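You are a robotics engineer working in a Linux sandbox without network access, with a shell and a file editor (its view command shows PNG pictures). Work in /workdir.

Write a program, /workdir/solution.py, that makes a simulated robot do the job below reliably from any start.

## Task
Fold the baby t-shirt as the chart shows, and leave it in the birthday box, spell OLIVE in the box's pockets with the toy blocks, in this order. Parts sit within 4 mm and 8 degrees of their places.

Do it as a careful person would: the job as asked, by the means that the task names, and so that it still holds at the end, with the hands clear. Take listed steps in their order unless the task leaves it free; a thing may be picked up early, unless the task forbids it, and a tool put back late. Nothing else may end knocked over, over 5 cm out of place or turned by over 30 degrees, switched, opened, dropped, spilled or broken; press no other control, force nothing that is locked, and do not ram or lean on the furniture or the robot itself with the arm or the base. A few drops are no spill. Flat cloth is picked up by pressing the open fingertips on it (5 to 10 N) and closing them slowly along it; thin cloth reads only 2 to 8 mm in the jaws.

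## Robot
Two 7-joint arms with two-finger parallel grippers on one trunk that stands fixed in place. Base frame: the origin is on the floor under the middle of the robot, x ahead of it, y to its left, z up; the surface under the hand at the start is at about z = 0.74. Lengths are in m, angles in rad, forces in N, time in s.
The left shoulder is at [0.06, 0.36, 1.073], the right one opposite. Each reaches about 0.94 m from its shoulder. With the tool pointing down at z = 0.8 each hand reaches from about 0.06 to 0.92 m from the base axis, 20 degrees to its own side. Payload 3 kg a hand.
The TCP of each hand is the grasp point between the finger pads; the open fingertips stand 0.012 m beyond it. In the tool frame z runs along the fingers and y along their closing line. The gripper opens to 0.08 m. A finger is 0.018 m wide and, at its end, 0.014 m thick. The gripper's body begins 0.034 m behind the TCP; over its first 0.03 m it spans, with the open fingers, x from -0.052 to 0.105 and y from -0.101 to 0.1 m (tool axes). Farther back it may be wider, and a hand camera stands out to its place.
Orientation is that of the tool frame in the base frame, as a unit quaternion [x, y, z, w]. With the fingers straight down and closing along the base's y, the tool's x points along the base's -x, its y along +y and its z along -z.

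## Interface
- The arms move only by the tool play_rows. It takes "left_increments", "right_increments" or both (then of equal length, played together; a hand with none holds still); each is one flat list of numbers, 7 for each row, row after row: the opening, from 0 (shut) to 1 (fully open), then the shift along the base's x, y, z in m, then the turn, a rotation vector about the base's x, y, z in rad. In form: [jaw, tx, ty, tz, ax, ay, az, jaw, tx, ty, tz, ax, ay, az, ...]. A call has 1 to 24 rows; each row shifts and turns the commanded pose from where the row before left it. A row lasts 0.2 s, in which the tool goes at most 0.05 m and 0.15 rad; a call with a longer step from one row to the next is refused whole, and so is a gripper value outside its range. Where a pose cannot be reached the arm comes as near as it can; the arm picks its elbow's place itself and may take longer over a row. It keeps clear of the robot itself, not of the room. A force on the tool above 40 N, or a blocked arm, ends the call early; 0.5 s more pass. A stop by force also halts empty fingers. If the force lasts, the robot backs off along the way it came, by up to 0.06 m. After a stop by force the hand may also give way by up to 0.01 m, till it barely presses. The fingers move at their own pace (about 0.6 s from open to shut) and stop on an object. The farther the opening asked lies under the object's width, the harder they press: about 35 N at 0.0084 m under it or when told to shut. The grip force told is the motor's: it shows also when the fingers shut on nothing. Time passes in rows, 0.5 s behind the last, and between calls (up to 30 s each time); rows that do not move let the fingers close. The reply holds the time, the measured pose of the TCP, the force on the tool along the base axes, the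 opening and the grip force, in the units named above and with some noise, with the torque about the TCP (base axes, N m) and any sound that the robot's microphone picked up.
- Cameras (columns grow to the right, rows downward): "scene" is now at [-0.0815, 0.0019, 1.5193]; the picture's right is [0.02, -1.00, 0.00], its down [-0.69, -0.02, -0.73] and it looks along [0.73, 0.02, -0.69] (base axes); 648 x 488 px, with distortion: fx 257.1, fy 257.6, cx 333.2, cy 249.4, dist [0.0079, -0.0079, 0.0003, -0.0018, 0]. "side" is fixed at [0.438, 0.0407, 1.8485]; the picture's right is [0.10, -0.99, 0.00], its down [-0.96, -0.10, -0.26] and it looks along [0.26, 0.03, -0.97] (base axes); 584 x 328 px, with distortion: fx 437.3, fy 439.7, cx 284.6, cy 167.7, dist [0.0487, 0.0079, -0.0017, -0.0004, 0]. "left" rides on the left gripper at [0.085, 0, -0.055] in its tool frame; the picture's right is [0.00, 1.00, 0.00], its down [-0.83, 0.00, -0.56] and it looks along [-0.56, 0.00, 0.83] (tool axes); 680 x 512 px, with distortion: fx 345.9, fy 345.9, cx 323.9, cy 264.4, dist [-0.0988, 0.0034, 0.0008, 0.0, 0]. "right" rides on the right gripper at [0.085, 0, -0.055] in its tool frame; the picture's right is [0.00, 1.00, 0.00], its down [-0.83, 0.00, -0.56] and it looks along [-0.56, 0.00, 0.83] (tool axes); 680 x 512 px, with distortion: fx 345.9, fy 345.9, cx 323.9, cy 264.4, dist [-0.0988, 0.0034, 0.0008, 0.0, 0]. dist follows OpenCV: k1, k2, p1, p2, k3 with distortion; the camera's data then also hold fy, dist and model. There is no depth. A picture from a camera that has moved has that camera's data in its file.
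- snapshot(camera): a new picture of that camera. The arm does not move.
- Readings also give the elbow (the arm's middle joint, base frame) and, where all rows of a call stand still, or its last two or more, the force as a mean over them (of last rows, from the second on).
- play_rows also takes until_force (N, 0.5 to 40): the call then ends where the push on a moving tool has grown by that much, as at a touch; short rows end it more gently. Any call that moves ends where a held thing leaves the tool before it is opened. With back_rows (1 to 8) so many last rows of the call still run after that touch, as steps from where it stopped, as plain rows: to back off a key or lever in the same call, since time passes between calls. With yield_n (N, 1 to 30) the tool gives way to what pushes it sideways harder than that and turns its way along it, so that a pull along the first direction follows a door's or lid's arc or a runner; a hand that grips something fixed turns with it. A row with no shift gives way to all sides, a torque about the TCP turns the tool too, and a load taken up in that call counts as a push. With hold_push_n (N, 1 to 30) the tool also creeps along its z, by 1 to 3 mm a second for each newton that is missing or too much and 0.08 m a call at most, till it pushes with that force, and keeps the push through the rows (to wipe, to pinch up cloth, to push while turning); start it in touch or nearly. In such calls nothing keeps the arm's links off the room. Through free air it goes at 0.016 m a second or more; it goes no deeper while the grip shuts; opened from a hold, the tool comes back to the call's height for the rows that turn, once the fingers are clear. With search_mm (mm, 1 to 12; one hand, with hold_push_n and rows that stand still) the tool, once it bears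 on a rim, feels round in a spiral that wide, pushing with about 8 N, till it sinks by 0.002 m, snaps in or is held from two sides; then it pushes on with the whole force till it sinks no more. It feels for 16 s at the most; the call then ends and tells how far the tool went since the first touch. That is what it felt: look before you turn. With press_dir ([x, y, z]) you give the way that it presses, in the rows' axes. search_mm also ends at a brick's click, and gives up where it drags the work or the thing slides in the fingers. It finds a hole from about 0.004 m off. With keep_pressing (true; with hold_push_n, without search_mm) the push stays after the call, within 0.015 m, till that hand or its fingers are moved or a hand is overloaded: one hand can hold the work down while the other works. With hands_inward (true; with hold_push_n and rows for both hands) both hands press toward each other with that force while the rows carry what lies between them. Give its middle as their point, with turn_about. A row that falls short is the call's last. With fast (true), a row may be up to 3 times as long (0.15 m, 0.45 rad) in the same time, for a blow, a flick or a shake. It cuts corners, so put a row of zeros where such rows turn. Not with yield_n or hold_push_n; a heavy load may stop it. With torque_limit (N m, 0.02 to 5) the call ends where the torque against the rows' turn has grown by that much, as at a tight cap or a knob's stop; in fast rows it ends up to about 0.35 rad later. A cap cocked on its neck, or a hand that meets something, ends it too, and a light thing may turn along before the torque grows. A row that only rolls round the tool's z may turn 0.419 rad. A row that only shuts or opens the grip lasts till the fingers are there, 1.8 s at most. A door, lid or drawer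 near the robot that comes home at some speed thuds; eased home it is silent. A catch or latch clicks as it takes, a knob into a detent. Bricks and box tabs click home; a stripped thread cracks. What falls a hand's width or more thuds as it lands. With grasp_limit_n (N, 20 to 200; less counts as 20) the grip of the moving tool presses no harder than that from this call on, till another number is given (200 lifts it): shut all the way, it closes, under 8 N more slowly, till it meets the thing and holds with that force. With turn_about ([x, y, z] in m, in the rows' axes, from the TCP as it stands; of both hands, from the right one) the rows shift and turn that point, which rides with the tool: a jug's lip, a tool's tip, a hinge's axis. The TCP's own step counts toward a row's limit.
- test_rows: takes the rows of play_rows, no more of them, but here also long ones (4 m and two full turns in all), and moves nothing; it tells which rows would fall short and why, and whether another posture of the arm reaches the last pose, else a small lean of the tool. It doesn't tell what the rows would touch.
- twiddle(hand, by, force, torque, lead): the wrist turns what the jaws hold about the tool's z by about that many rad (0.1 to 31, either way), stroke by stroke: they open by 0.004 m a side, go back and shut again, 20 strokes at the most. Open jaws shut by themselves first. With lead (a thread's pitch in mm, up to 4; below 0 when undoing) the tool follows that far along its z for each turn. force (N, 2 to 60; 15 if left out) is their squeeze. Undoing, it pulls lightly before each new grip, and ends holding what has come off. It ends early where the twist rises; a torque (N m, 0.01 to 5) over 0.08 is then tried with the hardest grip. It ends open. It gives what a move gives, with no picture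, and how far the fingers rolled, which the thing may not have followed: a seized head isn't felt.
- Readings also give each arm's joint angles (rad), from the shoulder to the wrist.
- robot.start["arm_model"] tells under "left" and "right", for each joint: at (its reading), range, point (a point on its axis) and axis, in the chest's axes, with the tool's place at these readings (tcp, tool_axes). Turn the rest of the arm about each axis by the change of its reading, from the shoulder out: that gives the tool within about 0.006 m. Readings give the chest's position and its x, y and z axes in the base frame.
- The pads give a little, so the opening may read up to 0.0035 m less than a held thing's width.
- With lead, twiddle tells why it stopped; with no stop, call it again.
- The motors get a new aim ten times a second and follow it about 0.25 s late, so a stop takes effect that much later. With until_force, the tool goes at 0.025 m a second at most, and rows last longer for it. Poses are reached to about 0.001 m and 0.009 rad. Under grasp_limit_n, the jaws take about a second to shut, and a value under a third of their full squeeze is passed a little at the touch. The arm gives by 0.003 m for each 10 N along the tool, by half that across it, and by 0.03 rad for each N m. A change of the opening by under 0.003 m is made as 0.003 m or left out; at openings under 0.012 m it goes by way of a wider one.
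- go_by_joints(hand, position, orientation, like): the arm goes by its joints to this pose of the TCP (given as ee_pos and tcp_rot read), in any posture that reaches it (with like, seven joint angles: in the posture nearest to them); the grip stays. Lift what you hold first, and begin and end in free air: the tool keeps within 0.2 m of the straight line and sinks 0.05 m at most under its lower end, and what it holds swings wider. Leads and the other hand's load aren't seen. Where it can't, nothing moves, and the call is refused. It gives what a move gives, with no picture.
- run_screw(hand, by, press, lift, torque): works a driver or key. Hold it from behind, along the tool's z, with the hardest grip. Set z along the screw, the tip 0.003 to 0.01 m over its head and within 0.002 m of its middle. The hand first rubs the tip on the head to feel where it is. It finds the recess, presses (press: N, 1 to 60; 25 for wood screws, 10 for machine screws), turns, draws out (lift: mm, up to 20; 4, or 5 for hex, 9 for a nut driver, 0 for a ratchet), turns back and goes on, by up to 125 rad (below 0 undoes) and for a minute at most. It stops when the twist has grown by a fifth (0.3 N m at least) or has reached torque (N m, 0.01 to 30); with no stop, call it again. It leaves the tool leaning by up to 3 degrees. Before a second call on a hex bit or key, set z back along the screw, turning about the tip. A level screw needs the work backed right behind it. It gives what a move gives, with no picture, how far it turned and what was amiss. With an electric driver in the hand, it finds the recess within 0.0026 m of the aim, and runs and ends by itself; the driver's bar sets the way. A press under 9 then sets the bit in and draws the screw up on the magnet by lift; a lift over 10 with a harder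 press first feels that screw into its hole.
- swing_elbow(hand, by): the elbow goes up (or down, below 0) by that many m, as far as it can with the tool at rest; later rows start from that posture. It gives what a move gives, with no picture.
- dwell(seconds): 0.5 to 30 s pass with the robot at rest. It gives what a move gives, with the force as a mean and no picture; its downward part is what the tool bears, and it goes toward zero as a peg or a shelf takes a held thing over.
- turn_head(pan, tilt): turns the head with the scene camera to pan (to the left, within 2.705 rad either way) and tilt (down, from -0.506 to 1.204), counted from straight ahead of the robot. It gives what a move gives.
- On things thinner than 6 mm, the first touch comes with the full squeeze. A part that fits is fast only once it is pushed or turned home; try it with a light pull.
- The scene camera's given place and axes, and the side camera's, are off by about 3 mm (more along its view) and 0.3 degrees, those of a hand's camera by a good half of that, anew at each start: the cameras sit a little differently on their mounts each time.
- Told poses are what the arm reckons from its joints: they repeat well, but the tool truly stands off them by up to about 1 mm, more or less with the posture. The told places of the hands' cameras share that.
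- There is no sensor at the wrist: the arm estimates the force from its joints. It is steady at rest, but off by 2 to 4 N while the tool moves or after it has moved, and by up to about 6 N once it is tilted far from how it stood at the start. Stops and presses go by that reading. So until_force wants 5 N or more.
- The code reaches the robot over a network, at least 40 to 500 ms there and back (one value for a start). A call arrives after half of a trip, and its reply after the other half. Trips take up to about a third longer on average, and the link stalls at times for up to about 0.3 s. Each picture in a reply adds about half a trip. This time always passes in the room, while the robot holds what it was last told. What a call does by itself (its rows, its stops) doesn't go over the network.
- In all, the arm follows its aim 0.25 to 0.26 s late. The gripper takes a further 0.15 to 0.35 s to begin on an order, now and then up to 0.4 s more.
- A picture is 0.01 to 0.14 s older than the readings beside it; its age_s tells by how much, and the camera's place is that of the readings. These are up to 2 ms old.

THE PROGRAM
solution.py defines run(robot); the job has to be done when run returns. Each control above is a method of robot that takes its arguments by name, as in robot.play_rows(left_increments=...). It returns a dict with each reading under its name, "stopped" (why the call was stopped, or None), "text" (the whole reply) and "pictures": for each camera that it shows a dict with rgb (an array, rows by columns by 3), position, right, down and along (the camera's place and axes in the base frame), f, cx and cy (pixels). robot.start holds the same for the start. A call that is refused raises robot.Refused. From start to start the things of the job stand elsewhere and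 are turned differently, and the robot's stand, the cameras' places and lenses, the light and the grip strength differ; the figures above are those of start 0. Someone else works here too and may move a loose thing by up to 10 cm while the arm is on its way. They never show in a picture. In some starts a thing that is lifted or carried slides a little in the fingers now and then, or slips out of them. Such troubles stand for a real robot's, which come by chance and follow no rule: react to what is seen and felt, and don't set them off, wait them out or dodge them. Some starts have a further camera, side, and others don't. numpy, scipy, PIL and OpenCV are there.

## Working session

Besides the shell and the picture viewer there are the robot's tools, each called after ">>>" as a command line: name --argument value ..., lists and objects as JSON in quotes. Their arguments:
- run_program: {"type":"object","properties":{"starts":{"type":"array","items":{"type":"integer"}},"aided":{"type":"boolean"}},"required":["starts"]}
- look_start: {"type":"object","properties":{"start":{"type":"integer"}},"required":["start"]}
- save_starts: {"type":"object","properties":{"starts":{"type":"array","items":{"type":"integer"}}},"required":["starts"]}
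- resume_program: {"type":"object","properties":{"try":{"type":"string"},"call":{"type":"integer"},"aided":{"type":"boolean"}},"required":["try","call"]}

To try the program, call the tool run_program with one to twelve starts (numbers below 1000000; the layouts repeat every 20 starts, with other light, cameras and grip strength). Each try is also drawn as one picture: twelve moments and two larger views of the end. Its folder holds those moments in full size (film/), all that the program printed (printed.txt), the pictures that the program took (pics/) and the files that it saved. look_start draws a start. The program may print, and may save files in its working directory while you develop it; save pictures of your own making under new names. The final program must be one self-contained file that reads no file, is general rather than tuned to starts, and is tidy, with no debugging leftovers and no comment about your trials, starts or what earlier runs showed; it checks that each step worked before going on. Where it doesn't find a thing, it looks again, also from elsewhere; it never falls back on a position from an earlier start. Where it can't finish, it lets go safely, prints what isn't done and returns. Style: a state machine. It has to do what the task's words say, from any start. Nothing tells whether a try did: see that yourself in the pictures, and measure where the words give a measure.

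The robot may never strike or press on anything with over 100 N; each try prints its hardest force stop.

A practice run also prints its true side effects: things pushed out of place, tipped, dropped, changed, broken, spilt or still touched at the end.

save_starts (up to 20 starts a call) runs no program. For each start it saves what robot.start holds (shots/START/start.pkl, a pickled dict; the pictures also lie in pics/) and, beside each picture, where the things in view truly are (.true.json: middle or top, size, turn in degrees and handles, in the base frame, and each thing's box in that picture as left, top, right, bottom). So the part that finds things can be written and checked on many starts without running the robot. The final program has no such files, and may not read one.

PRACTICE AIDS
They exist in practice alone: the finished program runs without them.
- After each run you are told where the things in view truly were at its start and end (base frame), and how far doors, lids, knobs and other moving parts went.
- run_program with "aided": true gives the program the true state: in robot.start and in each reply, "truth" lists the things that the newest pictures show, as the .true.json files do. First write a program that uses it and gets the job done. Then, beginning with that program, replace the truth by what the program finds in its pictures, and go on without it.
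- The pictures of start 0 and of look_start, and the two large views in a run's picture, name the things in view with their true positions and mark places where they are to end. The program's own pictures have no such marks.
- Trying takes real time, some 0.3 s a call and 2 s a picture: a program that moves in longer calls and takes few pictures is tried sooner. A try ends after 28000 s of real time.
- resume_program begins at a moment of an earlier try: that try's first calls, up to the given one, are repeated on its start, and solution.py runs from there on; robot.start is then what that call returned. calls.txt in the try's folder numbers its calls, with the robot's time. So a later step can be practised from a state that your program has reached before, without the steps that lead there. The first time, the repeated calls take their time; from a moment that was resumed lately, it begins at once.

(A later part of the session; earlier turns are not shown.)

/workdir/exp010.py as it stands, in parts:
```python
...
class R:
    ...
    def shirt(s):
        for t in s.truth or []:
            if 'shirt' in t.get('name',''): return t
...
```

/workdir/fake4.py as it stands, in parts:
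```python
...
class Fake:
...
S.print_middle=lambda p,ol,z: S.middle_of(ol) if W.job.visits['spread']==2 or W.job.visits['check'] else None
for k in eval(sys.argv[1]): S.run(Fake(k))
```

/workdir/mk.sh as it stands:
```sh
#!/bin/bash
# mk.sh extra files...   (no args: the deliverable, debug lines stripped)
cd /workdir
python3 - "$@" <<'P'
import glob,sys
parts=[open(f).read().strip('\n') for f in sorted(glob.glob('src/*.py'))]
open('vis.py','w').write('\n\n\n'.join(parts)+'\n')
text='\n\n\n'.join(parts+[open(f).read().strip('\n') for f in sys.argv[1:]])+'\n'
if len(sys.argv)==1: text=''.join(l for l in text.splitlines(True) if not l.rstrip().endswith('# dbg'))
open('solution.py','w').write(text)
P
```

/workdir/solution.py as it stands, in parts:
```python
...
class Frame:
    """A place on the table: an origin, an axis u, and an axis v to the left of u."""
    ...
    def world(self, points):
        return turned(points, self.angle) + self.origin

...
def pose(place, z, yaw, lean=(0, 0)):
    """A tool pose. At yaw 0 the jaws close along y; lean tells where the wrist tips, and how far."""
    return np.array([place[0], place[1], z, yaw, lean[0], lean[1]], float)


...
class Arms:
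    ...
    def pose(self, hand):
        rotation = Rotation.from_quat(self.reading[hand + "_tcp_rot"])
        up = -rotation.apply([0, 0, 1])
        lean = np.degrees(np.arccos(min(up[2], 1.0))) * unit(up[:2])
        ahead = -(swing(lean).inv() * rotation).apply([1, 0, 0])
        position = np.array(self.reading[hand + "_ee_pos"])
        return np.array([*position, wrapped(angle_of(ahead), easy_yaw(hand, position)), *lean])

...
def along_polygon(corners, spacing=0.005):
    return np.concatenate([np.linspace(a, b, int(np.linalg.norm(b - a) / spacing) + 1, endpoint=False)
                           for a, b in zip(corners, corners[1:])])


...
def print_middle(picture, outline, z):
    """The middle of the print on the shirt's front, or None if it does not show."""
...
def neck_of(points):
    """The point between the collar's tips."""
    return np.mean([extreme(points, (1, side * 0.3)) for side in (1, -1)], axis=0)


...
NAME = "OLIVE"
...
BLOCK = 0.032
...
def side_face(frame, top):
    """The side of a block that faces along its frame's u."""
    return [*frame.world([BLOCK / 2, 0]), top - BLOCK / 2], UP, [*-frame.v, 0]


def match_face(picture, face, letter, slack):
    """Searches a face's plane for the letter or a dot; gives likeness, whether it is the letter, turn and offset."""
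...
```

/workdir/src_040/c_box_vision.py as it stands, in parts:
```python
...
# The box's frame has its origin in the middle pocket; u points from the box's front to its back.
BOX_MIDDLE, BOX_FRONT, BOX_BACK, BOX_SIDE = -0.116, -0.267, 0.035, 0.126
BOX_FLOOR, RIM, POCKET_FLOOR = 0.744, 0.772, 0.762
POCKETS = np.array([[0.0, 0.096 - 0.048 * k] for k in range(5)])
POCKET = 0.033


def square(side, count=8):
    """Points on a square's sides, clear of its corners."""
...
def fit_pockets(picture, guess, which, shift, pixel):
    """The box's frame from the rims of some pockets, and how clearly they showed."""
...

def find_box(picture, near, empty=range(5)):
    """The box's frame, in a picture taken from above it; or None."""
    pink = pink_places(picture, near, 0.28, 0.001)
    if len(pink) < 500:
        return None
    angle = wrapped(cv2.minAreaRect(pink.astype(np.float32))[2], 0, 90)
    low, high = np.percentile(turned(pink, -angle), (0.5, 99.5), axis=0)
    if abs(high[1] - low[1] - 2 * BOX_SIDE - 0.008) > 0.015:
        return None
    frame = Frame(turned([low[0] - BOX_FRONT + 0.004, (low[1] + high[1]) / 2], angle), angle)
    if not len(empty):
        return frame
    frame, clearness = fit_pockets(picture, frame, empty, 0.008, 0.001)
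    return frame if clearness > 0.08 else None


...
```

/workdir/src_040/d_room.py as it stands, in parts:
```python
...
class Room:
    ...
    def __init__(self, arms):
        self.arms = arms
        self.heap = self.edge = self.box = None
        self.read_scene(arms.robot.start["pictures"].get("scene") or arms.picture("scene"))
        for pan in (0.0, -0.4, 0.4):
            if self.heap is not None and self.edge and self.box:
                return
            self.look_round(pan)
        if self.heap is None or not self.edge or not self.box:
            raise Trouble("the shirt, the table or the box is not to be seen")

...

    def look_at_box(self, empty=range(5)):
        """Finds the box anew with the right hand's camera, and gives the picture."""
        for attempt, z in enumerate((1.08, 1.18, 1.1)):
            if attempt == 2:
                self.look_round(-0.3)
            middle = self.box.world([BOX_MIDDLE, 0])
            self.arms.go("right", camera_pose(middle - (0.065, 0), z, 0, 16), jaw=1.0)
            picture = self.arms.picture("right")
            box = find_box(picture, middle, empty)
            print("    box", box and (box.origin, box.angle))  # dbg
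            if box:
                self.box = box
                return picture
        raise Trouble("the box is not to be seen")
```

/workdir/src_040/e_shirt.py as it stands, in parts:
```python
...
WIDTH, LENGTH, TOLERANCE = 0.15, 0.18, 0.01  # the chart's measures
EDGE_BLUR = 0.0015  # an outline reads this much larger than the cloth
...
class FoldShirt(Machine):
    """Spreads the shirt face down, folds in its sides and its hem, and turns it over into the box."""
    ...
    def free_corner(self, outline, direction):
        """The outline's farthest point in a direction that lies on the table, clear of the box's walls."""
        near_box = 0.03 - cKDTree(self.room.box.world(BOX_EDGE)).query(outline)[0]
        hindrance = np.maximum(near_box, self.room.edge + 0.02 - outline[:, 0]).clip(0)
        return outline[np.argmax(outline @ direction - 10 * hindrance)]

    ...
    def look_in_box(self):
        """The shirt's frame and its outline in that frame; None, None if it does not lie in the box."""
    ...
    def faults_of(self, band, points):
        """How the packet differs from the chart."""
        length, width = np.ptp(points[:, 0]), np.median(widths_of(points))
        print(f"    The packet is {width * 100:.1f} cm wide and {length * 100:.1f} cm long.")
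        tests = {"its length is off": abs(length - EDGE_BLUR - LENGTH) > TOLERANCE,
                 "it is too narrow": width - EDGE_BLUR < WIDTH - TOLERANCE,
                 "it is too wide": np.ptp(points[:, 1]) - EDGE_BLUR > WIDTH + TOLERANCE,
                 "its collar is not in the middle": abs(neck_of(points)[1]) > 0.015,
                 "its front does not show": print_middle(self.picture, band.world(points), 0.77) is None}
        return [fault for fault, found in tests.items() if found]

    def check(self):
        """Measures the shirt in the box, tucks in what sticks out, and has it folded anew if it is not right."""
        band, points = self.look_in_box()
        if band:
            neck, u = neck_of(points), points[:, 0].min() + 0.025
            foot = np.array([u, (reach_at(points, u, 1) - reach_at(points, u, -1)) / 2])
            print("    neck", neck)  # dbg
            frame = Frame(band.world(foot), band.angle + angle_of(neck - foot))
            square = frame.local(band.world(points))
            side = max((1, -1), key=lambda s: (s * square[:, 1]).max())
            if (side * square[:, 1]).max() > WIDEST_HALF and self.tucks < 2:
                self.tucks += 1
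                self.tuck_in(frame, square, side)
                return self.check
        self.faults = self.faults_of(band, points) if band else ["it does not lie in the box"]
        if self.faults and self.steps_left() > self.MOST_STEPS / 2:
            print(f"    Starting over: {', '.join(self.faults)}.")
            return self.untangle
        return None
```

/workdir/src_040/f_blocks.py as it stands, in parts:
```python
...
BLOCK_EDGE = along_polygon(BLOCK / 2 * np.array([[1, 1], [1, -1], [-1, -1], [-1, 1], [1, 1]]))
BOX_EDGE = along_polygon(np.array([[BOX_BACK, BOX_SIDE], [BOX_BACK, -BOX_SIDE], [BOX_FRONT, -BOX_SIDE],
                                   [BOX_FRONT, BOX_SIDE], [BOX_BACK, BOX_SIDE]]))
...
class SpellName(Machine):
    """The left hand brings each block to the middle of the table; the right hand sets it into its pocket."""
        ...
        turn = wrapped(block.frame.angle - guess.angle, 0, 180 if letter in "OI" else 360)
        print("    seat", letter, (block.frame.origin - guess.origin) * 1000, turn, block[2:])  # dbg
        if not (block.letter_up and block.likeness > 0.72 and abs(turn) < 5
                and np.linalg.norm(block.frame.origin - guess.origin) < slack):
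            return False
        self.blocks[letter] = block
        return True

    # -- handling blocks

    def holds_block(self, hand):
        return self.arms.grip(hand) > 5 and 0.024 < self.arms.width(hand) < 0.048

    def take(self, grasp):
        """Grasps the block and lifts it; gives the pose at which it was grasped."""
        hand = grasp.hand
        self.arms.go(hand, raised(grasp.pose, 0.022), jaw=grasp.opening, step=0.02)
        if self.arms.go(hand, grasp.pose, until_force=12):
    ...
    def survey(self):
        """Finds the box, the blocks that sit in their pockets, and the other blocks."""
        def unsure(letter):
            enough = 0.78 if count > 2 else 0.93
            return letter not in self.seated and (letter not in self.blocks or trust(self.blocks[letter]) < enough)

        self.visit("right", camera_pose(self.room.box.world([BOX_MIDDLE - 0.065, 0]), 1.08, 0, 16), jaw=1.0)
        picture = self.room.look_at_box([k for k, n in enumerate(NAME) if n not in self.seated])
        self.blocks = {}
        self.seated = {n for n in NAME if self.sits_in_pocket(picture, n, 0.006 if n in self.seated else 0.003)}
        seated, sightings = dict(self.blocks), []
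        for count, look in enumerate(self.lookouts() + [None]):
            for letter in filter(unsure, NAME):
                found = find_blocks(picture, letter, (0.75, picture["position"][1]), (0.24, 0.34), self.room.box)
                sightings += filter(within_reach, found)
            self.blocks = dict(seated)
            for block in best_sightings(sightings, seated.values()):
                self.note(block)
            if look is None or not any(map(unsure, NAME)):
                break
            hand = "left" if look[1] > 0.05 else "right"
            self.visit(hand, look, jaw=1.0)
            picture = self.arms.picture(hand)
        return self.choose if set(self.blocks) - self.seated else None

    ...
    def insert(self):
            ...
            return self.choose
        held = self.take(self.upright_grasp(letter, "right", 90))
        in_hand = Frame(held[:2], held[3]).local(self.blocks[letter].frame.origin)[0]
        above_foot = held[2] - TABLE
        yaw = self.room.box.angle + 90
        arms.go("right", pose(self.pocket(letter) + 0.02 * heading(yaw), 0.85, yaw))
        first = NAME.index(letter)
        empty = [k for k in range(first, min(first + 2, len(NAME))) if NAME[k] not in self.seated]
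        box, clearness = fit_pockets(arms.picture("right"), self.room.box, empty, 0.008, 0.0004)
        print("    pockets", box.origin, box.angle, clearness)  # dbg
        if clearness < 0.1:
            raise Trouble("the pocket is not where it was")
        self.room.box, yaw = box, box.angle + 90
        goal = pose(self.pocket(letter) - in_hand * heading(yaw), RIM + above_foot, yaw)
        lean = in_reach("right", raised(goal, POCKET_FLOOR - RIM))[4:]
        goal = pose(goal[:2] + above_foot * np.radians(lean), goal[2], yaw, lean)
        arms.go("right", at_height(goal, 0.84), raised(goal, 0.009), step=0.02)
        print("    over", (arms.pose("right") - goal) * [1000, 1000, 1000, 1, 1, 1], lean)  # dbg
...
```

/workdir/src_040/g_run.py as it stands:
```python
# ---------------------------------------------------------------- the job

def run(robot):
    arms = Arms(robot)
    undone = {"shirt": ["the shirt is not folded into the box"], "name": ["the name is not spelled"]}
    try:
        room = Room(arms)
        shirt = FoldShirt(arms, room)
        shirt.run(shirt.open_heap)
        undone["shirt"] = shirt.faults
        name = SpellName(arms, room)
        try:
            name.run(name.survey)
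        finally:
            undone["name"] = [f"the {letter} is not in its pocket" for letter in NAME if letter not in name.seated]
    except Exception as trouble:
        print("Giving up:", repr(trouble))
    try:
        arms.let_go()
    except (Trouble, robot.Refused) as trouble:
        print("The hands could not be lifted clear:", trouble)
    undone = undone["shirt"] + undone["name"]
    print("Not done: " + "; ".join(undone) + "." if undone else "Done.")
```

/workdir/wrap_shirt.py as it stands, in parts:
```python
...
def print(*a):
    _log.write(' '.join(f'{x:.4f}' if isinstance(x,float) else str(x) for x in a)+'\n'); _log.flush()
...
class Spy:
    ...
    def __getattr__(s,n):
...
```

View /workdir/v/a.png

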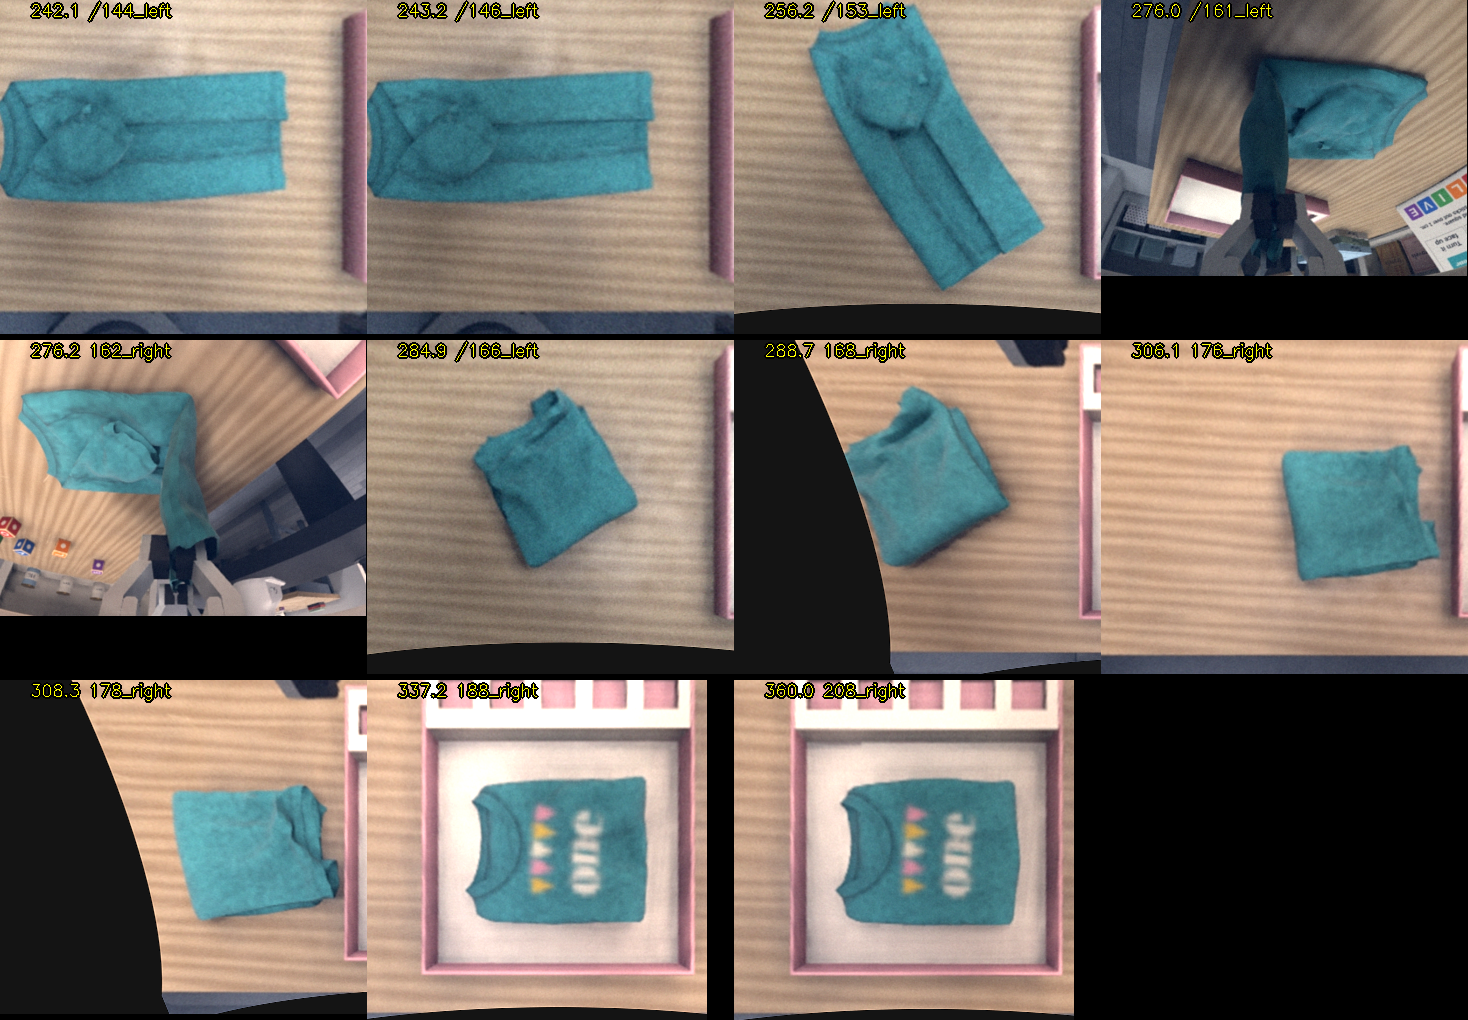

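```bash
cd /workdir && python3 - <<'E'
def sub(f,*pairs):
    s=open('src/'+f).read()
    for a,b in pairs:
        assert s.count(a)==1,(f,a,s.count(a))
        s=s.replace(a,b)
    open('src/'+f,'w').write(s)
sub('c_box_vision.py',
('BOX_MIDDLE, BOX_FRONT, BOX_BACK, BOX_SIDE = -0.116, -0.267, 0.035, 0.126\n',
 'BOX_MIDDLE, BOX_FRONT, BOX_BAR, BOX_BACK, BOX_SIDE = -0.116, -0.267, -0.031, 0.035, 0.126\n'),
('''POCKET = 0.033
''','''POCKET = 0.033
BOX_WALLS = along_polygon(np.array([[BOX_BAR, 1], [BOX_BAR, -1], [BOX_FRONT, -1], [BOX_FRONT, 1],
                                    [BOX_BACK, 1], [BOX_BACK, -1], [BOX_BAR, -1]]) * [1, BOX_SIDE])
'''),
('def find_box(picture, near, empty=range(5)):','def find_box(picture, near, empty):'),
("    if not len(empty):","    if not empty:"))
sub('d_room.py',
('''        self.heap = self.edge = self.box = None
''','''        self.heap = self.edge = self.box = None
        self.empty_pockets = range(len(POCKETS))
'''),
('def look_at_box(self, empty=range(5)):','def look_at_box(self):'),
('find_box(picture, middle, empty)','find_box(picture, middle, self.empty_pockets)'))
s=open('src/f_blocks.py').read()
a=s.index('BOX_EDGE = along_polygon'); b=s.index('\nGrasp = ')
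s=(s[:a]+s[b:]).replace('BOX_EDGE','BOX_WALLS'); open('src/f_blocks.py','w').write(s)
s=open('src/e_shirt.py').read(); open('src/e_shirt.py','w').write(s.replace('BOX_EDGE','BOX_WALLS'))
sub('f_blocks.py',
('''        picture = self.room.look_at_box([k for k, n in enumerate(NAME) if n not in self.seated])
''','''        self.room.empty_pockets = [k for k, n in enumerate(NAME) if n not in self.seated]
        picture = self.room.look_at_box()
'''),
('''        box, clearness = fit_pockets(arms.picture("right"), self.room.box, empty, 0.008, 0.0004)
''','''        picture = arms.picture("right")
        above_foot += self.slid_down(picture, above_foot)
        box, clearness = fit_pockets(picture, self.room.box, empty, 0.008, 0.0004)
'''),
('''    # -- handling blocks
''','''    def slid_down(self, picture, above_foot):
        """How far the block has slid down in the right hand's jaws, from the dot on the side toward the camera."""
        now = self.arms.pose("right")
        face = side_face(Frame(now[:2], now[3] + 180), now[2] - above_foot + BLOCK)
        likeness, _, _, (rise, _) = match_face(picture, face, self.letter, 12)
        print("    slid", likeness, rise)  # dbg
        return -rise if likeness > 0.6 and rise < -0.0015 else 0.0

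    # -- handling blocks
'''))
sub('e_shirt.py',
('''        """How the packet differs from the chart."""
''','''        """How the shirt differs from the chart."""
        if not band:
            return ["the shirt does not lie in the box"]
'''),
('''        tests = {"its length is off": abs(length - EDGE_BLUR - LENGTH) > TOLERANCE,
                 "it is too narrow": width - EDGE_BLUR < WIDTH - TOLERANCE,
                 "it is too wide": np.ptp(points[:, 1]) - EDGE_BLUR > WIDTH + TOLERANCE,
                 "its collar is not in the middle": abs(neck_of(points)[1]) > 0.015,
                 "its front does not show": print_middle(self.picture, band.world(points), 0.77) is None}
''','''        tests = {"the packet's length is off": abs(length - EDGE_BLUR - LENGTH) > TOLERANCE,
                 "the packet is too narrow": width - EDGE_BLUR < WIDTH - TOLERANCE,
                 "the packet is too wide": np.ptp(points[:, 1]) - EDGE_BLUR > WIDTH + TOLERANCE,
                 "the collar is not in the middle": abs(neck_of(points)[1]) > 0.015,
                 "the shirt's front does not show": print_middle(self.picture, band.world(points), 0.77) is None}
'''),
('''self.faults = self.faults_of(band, points) if band else ["it does not lie in the box"]''','''self.faults = self.faults_of(band, points)'''))
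sub('g_run.py',
('''if letter not in name.seated]
''','''if letter not in name.seated]
        undone["shirt"] = shirt.faults_of(*shirt.look_in_box())
'''))
E
./mk.sh; python3 fake4.py "[1,9]" | grep -v "^[0-9]* s:"; awk 'length>120' solution.py; cat wrap_shirt.py expall.py; sed -n '/survey/,$p' runs/040_start45/printed.txt | head -5; awk '$2>=240 && $2<=250' runs/040_start45/calls.txt;  grep -n "def turn_packet" -A3 solution.py
```

```text
    The packet is 15.0 cm wide and 18.0 cm long.
    The packet is 15.0 cm wide and 18.0 cm long.
Done.
Giving up: TypeError("unsupported operand type(s) for +: 'NoneType' and 'tuple'")
Not done: the shirt is not folded into the box; the name is not spelled.


# ---- experiment wrapper
import time, traceback, builtins
_log=open('log.txt','w')
np.set_printoptions(precision=4,suppress=True,linewidth=200)
def print(*a):
    _log.write(' '.join(f'{x:.4f}' if isinstance(x,float) else str(x) for x in a)+'\n'); _log.flush()
IDS= {0: [0.6577, -0.0452, 1.0077], 1: [0.6605, -0.153, 1.0781], 2: [0.5659, -0.1448, 1.0394], 3: [0.5265, -0.13, 1.0866], 4: [0.5378, -0.1067, 1.015], 5: [0.6299, -0.1142, 1.0629], 6: [0.6469, -0.1997, 1.0478], 7: [0.5886, -0.1674, 1.0523], 8: [0.6442, -0.1307, 1.0904], 9: [0.5019, -0.229, 1.0721], 10: [0.4821, -0.0498, 1.0445], 11: [0.6222, -0.1398, 1.0833], 12: [0.6463, -0.1083, 1.0255], 13: [0.5315, -0.1118, 1.0808], 14: [0.6714, -0.1139, 1.0905], 15: [0.48, -0.0727, 1.0371], 16: [0.6711, -0.1308, 1.0329], 17: [0.4089, -0.039, 1.0803], 18: [0.5803, -0.1012, 1.0886], 19: [0.5134, -0.0854, 0.9853]}
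IDS.update({29:[0.5908, -0.3212, 1.0407],49:[0.5285, -0.2181, 1.0253]})
SHIRT_LOG=True
def sid(robot):
    p=np.array(robot.start['right_ee_pos'])
    return min(IDS,key=lambda k:np.linalg.norm(p-IDS[k]))
class Spy:
    def __init__(s,robot): s.r=robot; s.start=robot.start; s.Refused=robot.Refused; s.truth=None; s.last=robot.start; s.n=0
    def __getattr__(s,n):
        def f(**k):
            r=getattr(s.r,n)(**k); s.n+=1
            try:
                if 'left_ee_pos' in r: s.last=r
                if r.get('stopped') and 'as much as was asked' not in r['stopped']: print('    STOP',s.n,r['stopped'][:110])
                if r.get('truth'):
                    s.truth=r['truth']
                    if n=='snapshot' and k['camera']!='scene':
                        for t in r['truth']:
                            if 'block' in t['name'] and np.linalg.norm(np.array(t['centre'][:2])-s.last[k['camera']+'_ee_pos'][:2])<0.04: print('      tb',t['name'][:3],t['centre'],t['yaw']+90,t['tilt'])
                            if 'birth' in t['name'] and 'centre' in t and k['camera']=='right': print('      tbox',t.get('centre'),t.get('yaw'))
                            if 'shirt' in t['name'] and SHIRT_LOG and str(t)!=getattr(s,'__dict__').get('seen'): s.seen=str(t); print('      truth',{k:t[k] for k in ('top_z','own_corners','lies_open','neck','size') if k in t})
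            except Exception as e: print('spy',repr(e))
            return r
        return f
_run=run
def run(robot):
    t0=time.time(); print('exp all')
    _run(Spy(robot)); print('real',time.time()-t0)
246 s: survey
254 s: choose
254 s: fetch
272 s: choose
272 s: fetch
110 240.0 s play_rows
111 241.0 s play_rows
112 242.0 s play_rows
113 242.8 s play_rows
114 245.8 s play_rows
115 246.0 s snapshot
116 249.0 s play_rows
117 249.9 s play_rows
118 250.0 s snapshot
1238:    def turn_packet(self):
1239-        """Slides the packet beside the box with its collar toward it, and then turns it over into the box."""
1240-        frame, points = self.look_band(0.755, (0.02, 0.05))
1241-        if np.ptp(points[:, 0]) > 0.9 * SHIRT_LENGTH:
```

```bash
cd /workdir && cat > expdrop.py <<'E'
class Dropper(Spy):
    def __init__(s,robot):
        Spy.__init__(s,robot); s.rng=np.random.default_rng(int(abs(np.sum(robot.start['right_ee_pos']))*1e4)); s.drops=0; s.t_name=None
    def play_rows(s,**k):
        t=s.last['time_s']
        if (s.t_name is None and t>400) or (s.t_name and t-s.t_name>560): raise KeyboardInterrupt
        rows=np.array(k.get('right_increments') or np.zeros(7)).reshape(-1,7); p=np.array(s.last['right_ee_pos']); end=p+rows[:,1:4].sum(0)
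        if s.t_name and t-s.t_name<400 and s.drops<5 and 0.028<s.last['right_width']<0.036 and rows[0,0]==0 and end[0]>0.8 and np.linalg.norm((end-p)[:2])>0.12 and s.rng.random()<0.65:
            r=int(s.rng.integers(max(len(rows)-5,1),len(rows))); rows=rows[:r+1]; rows[r-1:,0]=0.55; s.drops+=1
            out=dict(Spy.__getattr__(s,'play_rows')(right_increments=[float(x) for x in rows.ravel()]))
            print('    DROP at',p+rows[:r,1:4].sum(0)); out['stopped']='the held thing left the tool'; return out
        return Spy.__getattr__(s,'play_rows')(**k)
    def snapshot(s,**k):
        r=Spy.__getattr__(s,'snapshot')(**k)
        if s.t_name and k['camera']=='right' and s.last['right_ee_pos'][2]>0.99:
            print('      all',[(t['name'][:3],t['centre'],t.get('tilt')) for t in r.get('truth',[]) if 'block' in t['name']])
        return r
_init=SpellName.__init__
def _ini(self,arms,room):
    _init(self,arms,room); arms.robot.t_name=arms.reading['time_s']
SpellName.__init__=_ini
_faults=FoldShirt.faults_of
def _f(self,*a):
    print('    faults',_faults(self,*a)); return []
FoldShirt.faults_of=_f
_run=run
def run(robot):
    t0=time.time(); print('exp drop')
    try: _run(Dropper(robot))
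    except KeyboardInterrupt: print('CUT')
    print('real',time.time()-t0)
    raise RuntimeError('practice wrapper, not a deliverable')
E
./mk.sh wrap_shirt.py expdrop.py && python3 - <<'E'
s=open('fake4.py').read().replace("for k in eval(sys.argv[1]): S.run(Fake(k))","for k in eval(sys.argv[1]):\n    try: S.run(Fake(k))\n    except RuntimeError as e: print(e)")
open('fake4.py','w').write(s)
E
python3 fake4.py "[1]"; grep -c DROP log.txt; tail -5 log.txt
```

```text
practice wrapper, not a deliverable
5
    final [ 0.6889 -0.3074] 90.0000 length 0.1800 widths [0.15 0.15 0.15 0.15 0.15 0.15 0.15] 0.1500
    The packet is 15.0 cm wide and 18.0 cm long.
    faults []
Done.
real 1.5471
```

>>> run_program --starts '[43,45,46,51,52,53,55,109,32,34,36,40]' --aided true

```text
start 43: the program crashed; ended at 665 s after 390 calls; force stops 0; side effects: none; picture: runs/041_start43/film.png
truly, at the start (base frame, m): birthday box top [0.69, -0.3, 0.744], turned -90.0 degrees; baby t-shirt middle [0.769, 0.097, 0.761], its own corners (two of the hem, then the upper outer ends) [[0.739, 0.002, 0.742], [0.781, 0.033, 0.762], [0.884, 0.055, 0.743], [0.702, 0.171, 0.741]], the middle of its top edge [0.86, 0.099, 0.748], 27% lying open; red toy block middle [0.702, 0.294, 0.756], turned -90.0 degrees; orange toy block middle [0.568, 0.457, 0.756], turned -143.0 degrees; green toy block middle [0.865, 0.318, 0.756], turned -85.0 degrees; blue toy block middle [0.753, 0.294, 0.756], turned -72.0 degrees; purple toy block middle [0.754, 0.365, 0.756], turned -99.0 degrees; birthday box middle [0.725, -0.3, 0.757], turned -90.0 degrees
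truly, at the end (base frame, m): birthday box top [0.693, -0.304, 0.744], turned -88.0 degrees; baby t-shirt middle [0.692, -0.328, 0.756], its own corners (two of the hem, then the upper outer ends) [[0.692, -0.251, 0.756], [0.72, -0.241, 0.751], [0.664, -0.33, 0.753], [0.722, -0.323, 0.756]], the middle of its top edge [0.677, -0.236, 0.749], 27% lying open; red toy block middle [0.84, -0.201, 0.779], turned -88.0 degrees; orange toy block middle [0.843, -0.25, 0.779], turned -88.0 degrees; green toy block middle [0.845, -0.299, 0.779], turned -88.0 degrees; blue toy block middle [0.846, -0.348, 0.779], turned -87.0 degrees; purple toy block middle [0.848, -0.396, 0.779], turned -89.0 degrees; birthday box middle [0.728, -0.303, 0.757], turned -88.0 degrees
Traceback (most recent call last):
  File "solution.py", line 1787, in run
    raise RuntimeError('practice wrapper, not a deliverable')
RuntimeError: practice wrapper, not a deliverable

start 45: the program crashed; ended at 808 s after 411 calls; force stops 0; side effects: none; picture: runs/041_start45/film.png
truly, at the start (base frame, m): birthday box top [0.69, -0.3, 0.744], turned -90.0 degrees; baby t-shirt middle [0.769, 0.097, 0.761], its own corners (two of the hem, then the upper outer ends) [[0.739, 0.002, 0.742], [0.781, 0.033, 0.762], [0.884, 0.055, 0.743], [0.702, 0.171, 0.741]], the middle of its top edge [0.86, 0.099, 0.748], 27% lying open; red toy block middle [0.927, 0.3, 0.756], turned -120.0 degrees; orange toy block middle [0.6, 0.441, 0.756], turned -102.0 degrees; green toy block middle [0.824, 0.295, 0.756], turned -95.0 degrees; blue toy block middle [0.643, 0.323, 0.756], turned -51.0 degrees; purple toy block middle [0.757, 0.379, 0.756], turned -141.0 degrees; birthday box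 middle [0.725, -0.3, 0.757], turned -90.0 degrees
truly, at the end (base frame, m): birthday box top [0.693, -0.305, 0.744], turned -92.0 degrees; baby t-shirt middle [0.687, -0.323, 0.756], its own corners (two of the hem, then the upper outer ends) [[0.673, -0.256, 0.757], [0.708, -0.232, 0.752], [0.641, -0.331, 0.758], [0.701, -0.319, 0.754]], the middle of its top edge [0.692, -0.226, 0.751], 27% lying open; red toy block middle [0.873, -0.154, 0.756], turned -90.0 degrees; orange toy block middle [0.73, -0.001, 0.756], turned -90.0 degrees; green toy block middle [0.66, -0.001, 0.756], turned -90.0 degrees; blue toy block middle [0.66, 0.1, 0.756], turned -90.0 degrees; purple toy block middle [0.611, -0.089, 0.756], turned -90.0 degrees; birthday box middle [0.728, -0.306, 0.757], turned -92.0 degrees; folding chart middle [1.039, 0.015, 0.873], turned -85.0 degrees; tissue pack middle [1.12, -0.41, 0.795], turned -87.0 degrees; tissue pack middle [1.12, -0.41, 0.773], turned -93.0 degrees; tissue pack middle [1.12, -0.41, 0.751], turned -87.0 degrees
Traceback (most recent call last):
  File "solution.py", line 1787, in run
    raise RuntimeError('practice wrapper, not a deliverable')
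RuntimeError: practice wrapper, not a deliverable

start 46: the program crashed; ended at 423 s after 294 calls; force stops 0; side effects: none; picture: runs/041_start46/film.png
truly, at the start (base frame, m): birthday box top [0.69, -0.3, 0.744], turned -90.0 degrees; baby t-shirt middle [0.769, 0.097, 0.761], its own corners (two of the hem, then the upper outer ends) [[0.739, 0.002, 0.742], [0.781, 0.033, 0.762], [0.884, 0.055, 0.743], [0.702, 0.171, 0.741]], the middle of its top edge [0.86, 0.099, 0.748], 27% lying open; red toy block middle [0.762, 0.28, 0.756], turned -82.0 degrees; orange toy block middle [0.587, 0.352, 0.756], turned -96.0 degrees; green toy block middle [0.851, 0.3, 0.756], turned -49.0 degrees; blue toy block middle [0.7, 0.328, 0.756], turned -46.0 degrees; purple toy block middle [0.751, 0.391, 0.756], turned -112.0 degrees; birthday box middle [0.725, -0.3, 0.757], turned -90.0 degrees
truly, at the end (base frame, m): birthday box top [0.69, -0.3, 0.744], turned -90.0 degrees; baby t-shirt middle [0.692, -0.313, 0.755], its own corners (two of the hem, then the upper outer ends) [[0.681, -0.23, 0.754], [0.728, -0.233, 0.753], [0.654, -0.306, 0.756], [0.709, -0.315, 0.753]], the middle of its top edge [0.685, -0.218, 0.75], 27% lying open; red toy block middle [0.787, -0.14, 0.756], turned -93.0 degrees; orange toy block middle [0.587, 0.352, 0.756], turned -96.0 degrees; green toy block middle [0.851, 0.3, 0.756], turned -49.0 degrees; blue toy block middle [0.7, 0.328, 0.756], turned -46.0 degrees; purple toy block middle [0.751, 0.391, 0.756], turned -112.0 degrees; birthday box middle [0.725, -0.3, 0.757], turned -90.0 degrees
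Traceback (most recent call last):
  File "solution.py", line 1787, in run
    raise RuntimeError('practice wrapper, not a deliverable')
RuntimeError: practice wrapper, not a deliverable

start 51: the program crashed; ended at 472 s after 317 calls; force stops 0; side effects: none; picture: runs/041_start51/film.png
truly, at the start (base frame, m): birthday box top [0.69, -0.3, 0.744], turned -90.0 degrees; baby t-shirt middle [0.769, 0.098, 0.761], its own corners (two of the hem, then the upper outer ends) [[0.739, 0.003, 0.742], [0.78, 0.033, 0.762], [0.884, 0.055, 0.743], [0.702, 0.172, 0.741]], the middle of its top edge [0.86, 0.1, 0.748], 27% lying open; red toy block middle [0.736, 0.351, 0.756], turned -97.0 degrees; orange toy block middle [0.587, 0.419, 0.756], turned -150.0 degrees; green toy block middle [0.819, 0.341, 0.756], turned -93.0 degrees; blue toy block middle [0.85, 0.45, 0.756], turned -69.0 degrees; purple toy block middle [0.686, 0.291, 0.756], turned -140.0 degrees
truly, at the end (base frame, m): birthday box top [0.69, -0.3, 0.744], turned -90.0 degrees; baby t-shirt middle [0.687, -0.312, 0.755], its own corners (two of the hem, then the upper outer ends) [[0.65, -0.23, 0.75], [0.727, -0.228, 0.752], [0.638, -0.316, 0.755], [0.722, -0.301, 0.757]], the middle of its top edge [0.685, -0.221, 0.746], 28% lying open; red toy block middle [0.84, -0.202, 0.779], turned -90.0 degrees; orange toy block middle [0.796, -0.134, 0.756], turned -77.0 degrees; green toy block middle [0.819, 0.341, 0.756], turned -93.0 degrees; blue toy block middle [0.85, 0.45, 0.756], turned -69.0 degrees; purple toy block middle [0.686, 0.291, 0.756], turned -140.0 degrees; birthday box middle [0.725, -0.3, 0.757], turned -90.0 degrees
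Traceback (most recent call last):
  File "solution.py", line 1787, in run
    raise RuntimeError('practice wrapper, not a deliverable')
RuntimeError: practice wrapper, not a deliverable

start 52: the program crashed; ended at 566 s after 308 calls; force stops 0; side effects: none; picture: runs/041_start52/film.png
truly, at the start (base frame, m): birthday box top [0.69, -0.3, 0.744], turned -90.0 degrees; baby t-shirt middle [0.769, 0.097, 0.761], its own corners (two of the hem, then the upper outer ends) [[0.739, 0.002, 0.742], [0.781, 0.033, 0.762], [0.884, 0.055, 0.743], [0.702, 0.171, 0.741]], the middle of its top edge [0.86, 0.099, 0.748], 27% lying open; red toy block middle [0.807, 0.37, 0.756], turned -69.0 degrees; orange toy block middle [0.592, 0.398, 0.756], turned -114.0 degrees; green toy block middle [0.919, 0.441, 0.756], turned -86.0 degrees; blue toy block middle [0.714, 0.345, 0.756], turned -47.0 degrees; purple toy block middle [0.803, 0.288, 0.756], turned -76.0 degrees
truly, at the end (base frame, m): birthday box top [0.69, -0.3, 0.744], turned -90.0 degrees; baby t-shirt middle [0.69, -0.308, 0.755], its own corners (two of the hem, then the upper outer ends) [[0.669, -0.228, 0.749], [0.721, -0.227, 0.754], [0.645, -0.303, 0.757], [0.726, -0.281, 0.76]], the middle of its top edge [0.694, -0.216, 0.747], 28% lying open; red toy block middle [0.816, -0.142, 0.756], turned -91.0 degrees; orange toy block middle [0.592, 0.398, 0.756], turned -114.0 degrees; green toy block middle [0.919, 0.441, 0.756], turned -86.0 degrees; blue toy block middle [0.714, 0.345, 0.756], turned -47.0 degrees; purple toy block middle [0.803, 0.288, 0.756], turned -76.0 degrees; birthday box middle [0.725, -0.3, 0.757], turned -90.0 degrees
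Traceback (most recent call last):
  File "solution.py", line 1787, in run
    raise RuntimeError('practice wrapper, not a deliverable')
RuntimeError: practice wrapper, not a deliverable

start 53: the program crashed; ended at 545 s after 315 calls; force stops 0; side effects: none; picture: runs/041_start53/film.png
truly, at the start (base frame, m): birthday box top [0.69, -0.3, 0.744], turned -90.0 degrees; baby t-shirt middle [0.769, 0.097, 0.761], its own corners (two of the hem, then the upper outer ends) [[0.739, 0.002, 0.742], [0.781, 0.033, 0.762], [0.884, 0.055, 0.743], [0.702, 0.171, 0.741]], the middle of its top edge [0.86, 0.099, 0.748], 27% lying open; red toy block middle [0.89, 0.35, 0.756], turned -94.0 degrees; orange toy block middle [0.586, 0.448, 0.756], turned -112.0 degrees; green toy block middle [0.814, 0.473, 0.756], turned -34.0 degrees; blue toy block middle [0.794, 0.352, 0.756], turned -23.0 degrees; purple toy block middle [0.638, 0.319, 0.756], turned -67.0 degrees; birthday box middle [0.725, -0.3, 0.757], turned -90.0 degrees
truly, at the end (base frame, m): birthday box top [0.69, -0.3, 0.744], turned -90.0 degrees; baby t-shirt middle [0.693, -0.316, 0.756], its own corners (two of the hem, then the upper outer ends) [[0.692, -0.243, 0.758], [0.729, -0.234, 0.754], [0.661, -0.313, 0.754], [0.725, -0.31, 0.756]], the middle of its top edge [0.695, -0.226, 0.747], 28% lying open; red toy block middle [0.805, -0.143, 0.756], turned 90.0 degrees; orange toy block middle [0.586, 0.448, 0.756], turned -112.0 degrees; green toy block middle [0.66, -0.001, 0.756], turned -90.0 degrees; blue toy block middle [0.66, 0.098, 0.756], turned -90.0 degrees; purple toy block middle [0.638, 0.319, 0.756], turned -67.0 degrees; birthday box middle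 [0.725, -0.3, 0.757], turned -90.0 degrees
Traceback (most recent call last):
  File "solution.py", line 1787, in run
    raise RuntimeError('practice wrapper, not a deliverable')
RuntimeError: practice wrapper, not a deliverable

start 55: the program crashed; ended at 705 s after 342 calls; force stops 0; side effects: none; picture: runs/041_start55/film.png
truly, at the start (base frame, m): birthday box top [0.69, -0.3, 0.744], turned -90.0 degrees; baby t-shirt middle [0.769, 0.097, 0.761], its own corners (two of the hem, then the upper outer ends) [[0.739, 0.002, 0.742], [0.781, 0.033, 0.762], [0.884, 0.055, 0.743], [0.702, 0.171, 0.741]], the middle of its top edge [0.86, 0.099, 0.748], 27% lying open; red toy block middle [0.84, 0.305, 0.756], turned -45.0 degrees; orange toy block middle [0.59, 0.45, 0.756], turned -92.0 degrees; green toy block middle [0.906, 0.368, 0.756], turned -52.0 degrees; blue toy block middle [0.686, 0.297, 0.756], turned -66.0 degrees; purple toy block middle [0.738, 0.444, 0.756], turned -100.0 degrees; birthday box middle [0.725, -0.3, 0.757], turned -90.0 degrees
truly, at the end (base frame, m): birthday box top [0.69, -0.3, 0.744], turned -90.0 degrees; baby t-shirt middle [0.695, -0.315, 0.756], its own corners (two of the hem, then the upper outer ends) [[0.681, -0.236, 0.75], [0.739, -0.234, 0.752], [0.645, -0.306, 0.755], [0.715, -0.307, 0.755]], the middle of its top edge [0.699, -0.224, 0.746], 28% lying open; red toy block middle [0.841, -0.203, 0.779], turned -90.0 degrees; orange toy block middle [0.669, 0.102, 0.756], turned 98.0 degrees; green toy block middle [0.906, 0.368, 0.756], turned -52.0 degrees; blue toy block middle [0.686, 0.297, 0.756], turned -66.0 degrees; purple toy block middle [0.738, 0.444, 0.756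], turned -100.0 degrees; folding chart middle [1.036, 0.093, 0.873], turned -77.0 degrees; birthday box middle [0.725, -0.3, 0.757], turned -90.0 degrees
Traceback (most recent call last):
  File "solution.py", line 1787, in run
    raise RuntimeError('practice wrapper, not a deliverable')
RuntimeError: practice wrapper, not a deliverable

start 109: the program crashed; ended at 914 s after 502 calls; force stops 0; side effects: none; picture: runs/041_start109/film.png
truly, at the start (base frame, m): birthday box top [0.69, -0.5, 0.744], turned -90.0 degrees; baby t-shirt middle [0.769, -0.103, 0.761], its own corners (two of the hem, then the upper outer ends) [[0.739, -0.198, 0.742], [0.78, -0.167, 0.762], [0.884, -0.145, 0.743], [0.702, -0.029, 0.741]], the middle of its top edge [0.86, -0.101, 0.748], 27% lying open; red toy block middle [0.75, 0.15, 0.756], turned -89.0 degrees; orange toy block middle [0.593, 0.129, 0.756], turned -155.0 degrees; green toy block middle [0.827, 0.268, 0.756], turned -83.0 degrees; blue toy block middle [0.693, 0.092, 0.756], turned -37.0 degrees; purple toy block middle [0.675, 0.244, 0.756], turned -118.0 degrees
truly, at the end (base frame, m): birthday box top [0.691, -0.499, 0.744], turned -90.0 degrees; baby t-shirt middle [0.692, -0.509, 0.756], its own corners (two of the hem, then the upper outer ends) [[0.676, -0.428, 0.751], [0.718, -0.431, 0.752], [0.646, -0.511, 0.753], [0.727, -0.492, 0.758]], the middle of its top edge [0.697, -0.419, 0.749], 28% lying open; red toy block middle [0.843, -0.403, 0.779], turned -90.0 degrees; orange toy block middle [0.842, -0.45, 0.779], turned -91.0 degrees; green toy block middle [0.768, -0.41, 0.76], turned -134.0 degrees; blue toy block middle [0.693, 0.092, 0.756], turned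 -37.0 degrees; purple toy block middle [0.675, 0.244, 0.756], turned -118.0 degrees; birthday box middle [0.726, -0.499, 0.757], turned -90.0 degrees
Traceback (most recent call last):
  File "solution.py", line 1787, in run
    raise RuntimeError('practice wrapper, not a deliverable')
RuntimeError: practice wrapper, not a deliverable

start 32: the program crashed; ended at 656 s after 362 calls; force stops 0; side effects: none; picture: runs/041_start32/film.png
truly, at the start (base frame, m): birthday box top [0.69, -0.3, 0.744], turned -90.0 degrees; baby t-shirt middle [0.769, 0.098, 0.761], its own corners (two of the hem, then the upper outer ends) [[0.739, 0.003, 0.742], [0.78, 0.033, 0.762], [0.884, 0.055, 0.743], [0.702, 0.172, 0.741]], the middle of its top edge [0.86, 0.1, 0.748], 27% lying open; red toy block middle [0.807, 0.37, 0.756], turned -69.0 degrees; orange toy block middle [0.592, 0.398, 0.756], turned -113.0 degrees; green toy block middle [0.919, 0.441, 0.756], turned -86.0 degrees; blue toy block middle [0.714, 0.345, 0.756], turned -47.0 degrees; purple toy block middle [0.803, 0.289, 0.756], turned -76.0 degrees
truly, at the end (base frame, m): birthday box top [0.69, -0.3, 0.744], turned -90.0 degrees; baby t-shirt middle [0.69, -0.311, 0.755], its own corners (two of the hem, then the upper outer ends) [[0.66, -0.228, 0.749], [0.725, -0.232, 0.753], [0.657, -0.308, 0.753], [0.731, -0.302, 0.757]], the middle of its top edge [0.685, -0.221, 0.746], 27% lying open; red toy block middle [0.861, -0.15, 0.756], turned 142.0 degrees; orange toy block middle [0.592, 0.398, 0.756], turned -113.0 degrees; green toy block middle [0.919, 0.441, 0.756], turned -86.0 degrees; blue toy block middle [0.714, 0.345, 0.756], turned -47.0 degrees; purple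 toy block middle [0.803, 0.289, 0.756], turned -76.0 degrees; birthday box middle [0.725, -0.3, 0.757], turned -90.0 degrees
Traceback (most recent call last):
  File "solution.py", line 1787, in run
    raise RuntimeError('practice wrapper, not a deliverable')
RuntimeError: practice wrapper, not a deliverable

start 34: the program crashed; ended at 810 s after 406 calls; force stops 0; side effects: none; picture: runs/041_start34/film.png
truly, at the start (base frame, m): birthday box top [0.69, -0.3, 0.744], turned -90.0 degrees; baby t-shirt middle [0.769, 0.098, 0.761], its own corners (two of the hem, then the upper outer ends) [[0.739, 0.003, 0.742], [0.78, 0.033, 0.762], [0.884, 0.055, 0.743], [0.702, 0.172, 0.741]], the middle of its top edge [0.86, 0.1, 0.748], 27% lying open; red toy block middle [0.847, 0.318, 0.756], turned -80.0 degrees; orange toy block middle [0.6, 0.423, 0.756], turned -100.0 degrees; green toy block middle [0.943, 0.39, 0.756], turned -99.0 degrees; blue toy block middle [0.792, 0.353, 0.756], turned -72.0 degrees; purple toy block middle [0.713, 0.449, 0.756], turned -136.0 degrees; birthday box middle [0.725, -0.3, 0.757], turned -90.0 degrees
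truly, at the end (base frame, m): birthday box top [0.69, -0.3, 0.744], turned -90.0 degrees; baby t-shirt middle [0.689, -0.307, 0.757], its own corners (two of the hem, then the upper outer ends) [[0.664, -0.233, 0.761], [0.716, -0.228, 0.753], [0.647, -0.298, 0.755], [0.7, -0.308, 0.759]], the middle of its top edge [0.69, -0.221, 0.745], 27% lying open; red toy block middle [0.841, -0.202, 0.779], turned 89.0 degrees; orange toy block middle [0.842, -0.25, 0.779], turned -90.0 degrees; green toy block middle [0.842, -0.3, 0.779], turned -90.0 degrees; blue toy block middle [0.664, -0.001, 0.756], turned -90.0 degrees; purple toy block middle [0.713, 0.449, 0.756], turned -136.0 degrees; birthday box middle [0.725, -0.3, 0.757], turned -90.0 degrees; tissue pack middle [1.12, -0.41, 0.795], turned -87.0 degrees; tissue pack middle [1.12, -0.41, 0.773], turned -93.0 degrees; tissue pack middle [1.12, -0.41, 0.751], turned -87.0 degrees; folding chart middle [1.065, 0.08, 0.873], turned -107.0 degrees
Traceback (most recent call last):
  File "solution.py", line 1787, in run
    raise RuntimeError('practice wrapper, not a deliverable')
RuntimeError: practice wrapper, not a deliverable

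start 36: the program crashed; ended at 485 s after 291 calls; force stops 0; side effects: none; picture: runs/041_start36/film.png
truly, at the start (base frame, m): birthday box top [0.69, -0.3, 0.744], turned -90.0 degrees; baby t-shirt middle [0.769, 0.098, 0.761], its own corners (two of the hem, then the upper outer ends) [[0.739, 0.003, 0.742], [0.78, 0.033, 0.762], [0.884, 0.055, 0.743], [0.702, 0.172, 0.741]], the middle of its top edge [0.86, 0.1, 0.748], 27% lying open; red toy block middle [0.746, 0.296, 0.756], turned -58.0 degrees; orange toy block middle [0.57, 0.31, 0.756], turned -121.0 degrees; green toy block middle [0.828, 0.392, 0.756], turned -59.0 degrees; blue toy block middle [0.761, 0.48, 0.756], turned -51.0 degrees; purple toy block middle [0.672, 0.362, 0.756], turned -140.0 degrees
truly, at the end (base frame, m): birthday box top [0.69, -0.3, 0.744], turned -90.0 degrees; baby t-shirt middle [0.691, -0.309, 0.757], its own corners (two of the hem, then the upper outer ends) [[0.691, -0.232, 0.755], [0.737, -0.234, 0.754], [0.646, -0.298, 0.757], [0.705, -0.314, 0.76]], the middle of its top edge [0.694, -0.22, 0.748], 27% lying open; red toy block middle [0.805, -0.142, 0.756], turned -91.0 degrees; orange toy block middle [0.57, 0.31, 0.756], turned -121.0 degrees; green toy block middle [0.828, 0.392, 0.756], turned -59.0 degrees; blue toy block middle [0.761, 0.48, 0.756], turned -51.0 degrees; purple toy block middle [0.672, 0.362, 0.756], turned -140.0 degrees; birthday box middle [0.725, -0.3, 0.757], turned -90.0 degrees
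Traceback (most recent call last):
  File "solution.py", line 1787, in run
    raise RuntimeError('practice wrapper, not a deliverable')
RuntimeError: practice wrapper, not a deliverable

start 40: the program crashed; ended at 403 s after 154 calls; force stops 0; side effects: wj tee is still touched; picture: runs/041_start40/film.png
truly, at the start (base frame, m): birthday box top [0.69, -0.3, 0.744], turned -90.0 degrees; baby t-shirt middle [0.769, 0.097, 0.761], its own corners (two of the hem, then the upper outer ends) [[0.739, 0.002, 0.742], [0.781, 0.033, 0.762], [0.884, 0.055, 0.743], [0.702, 0.171, 0.741]], the middle of its top edge [0.86, 0.099, 0.748], 27% lying open; red toy block middle [0.803, 0.411, 0.756], turned -82.0 degrees; orange toy block middle [0.664, 0.36, 0.756], turned -123.0 degrees; green toy block middle [0.767, 0.354, 0.756], turned -94.0 degrees; blue toy block middle [0.732, 0.477, 0.756], turned -71.0 degrees; purple toy block middle [0.638, 0.446, 0.756], turned -115.0 degrees
truly, at the end (base frame, m): birthday box top [0.69, -0.3, 0.744], turned -90.0 degrees; baby t-shirt middle [0.697, -0.043, 0.751], its own corners (two of the hem, then the upper outer ends) [[0.693, -0.132, 0.745], [0.73, -0.127, 0.745], [0.649, -0.046, 0.754], [0.729, -0.048, 0.75]], the middle of its top edge [0.708, -0.126, 0.742], 25% lying open; red toy block middle [0.803, 0.411, 0.756], turned -82.0 degrees; orange toy block middle [0.664, 0.36, 0.756], turned -123.0 degrees; green toy block middle [0.767, 0.354, 0.756], turned -94.0 degrees; blue toy block middle [0.732, 0.477, 0.756], turned -71.0 degrees; purple toy block middle [0.638, 0.446, 0.756], turned -115.0 degrees; birthday box middle [0.725, -0.3, 0.757], turned -90.0 degrees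; folding chart middle [1.048, -0.005, 0.873], turned -86.0 degrees
Traceback (most recent call last):
  File "solution.py", line 1787, in run
    raise RuntimeError('practice wrapper, not a deliverable')
RuntimeError: practice wrapper, not a deliverable
```

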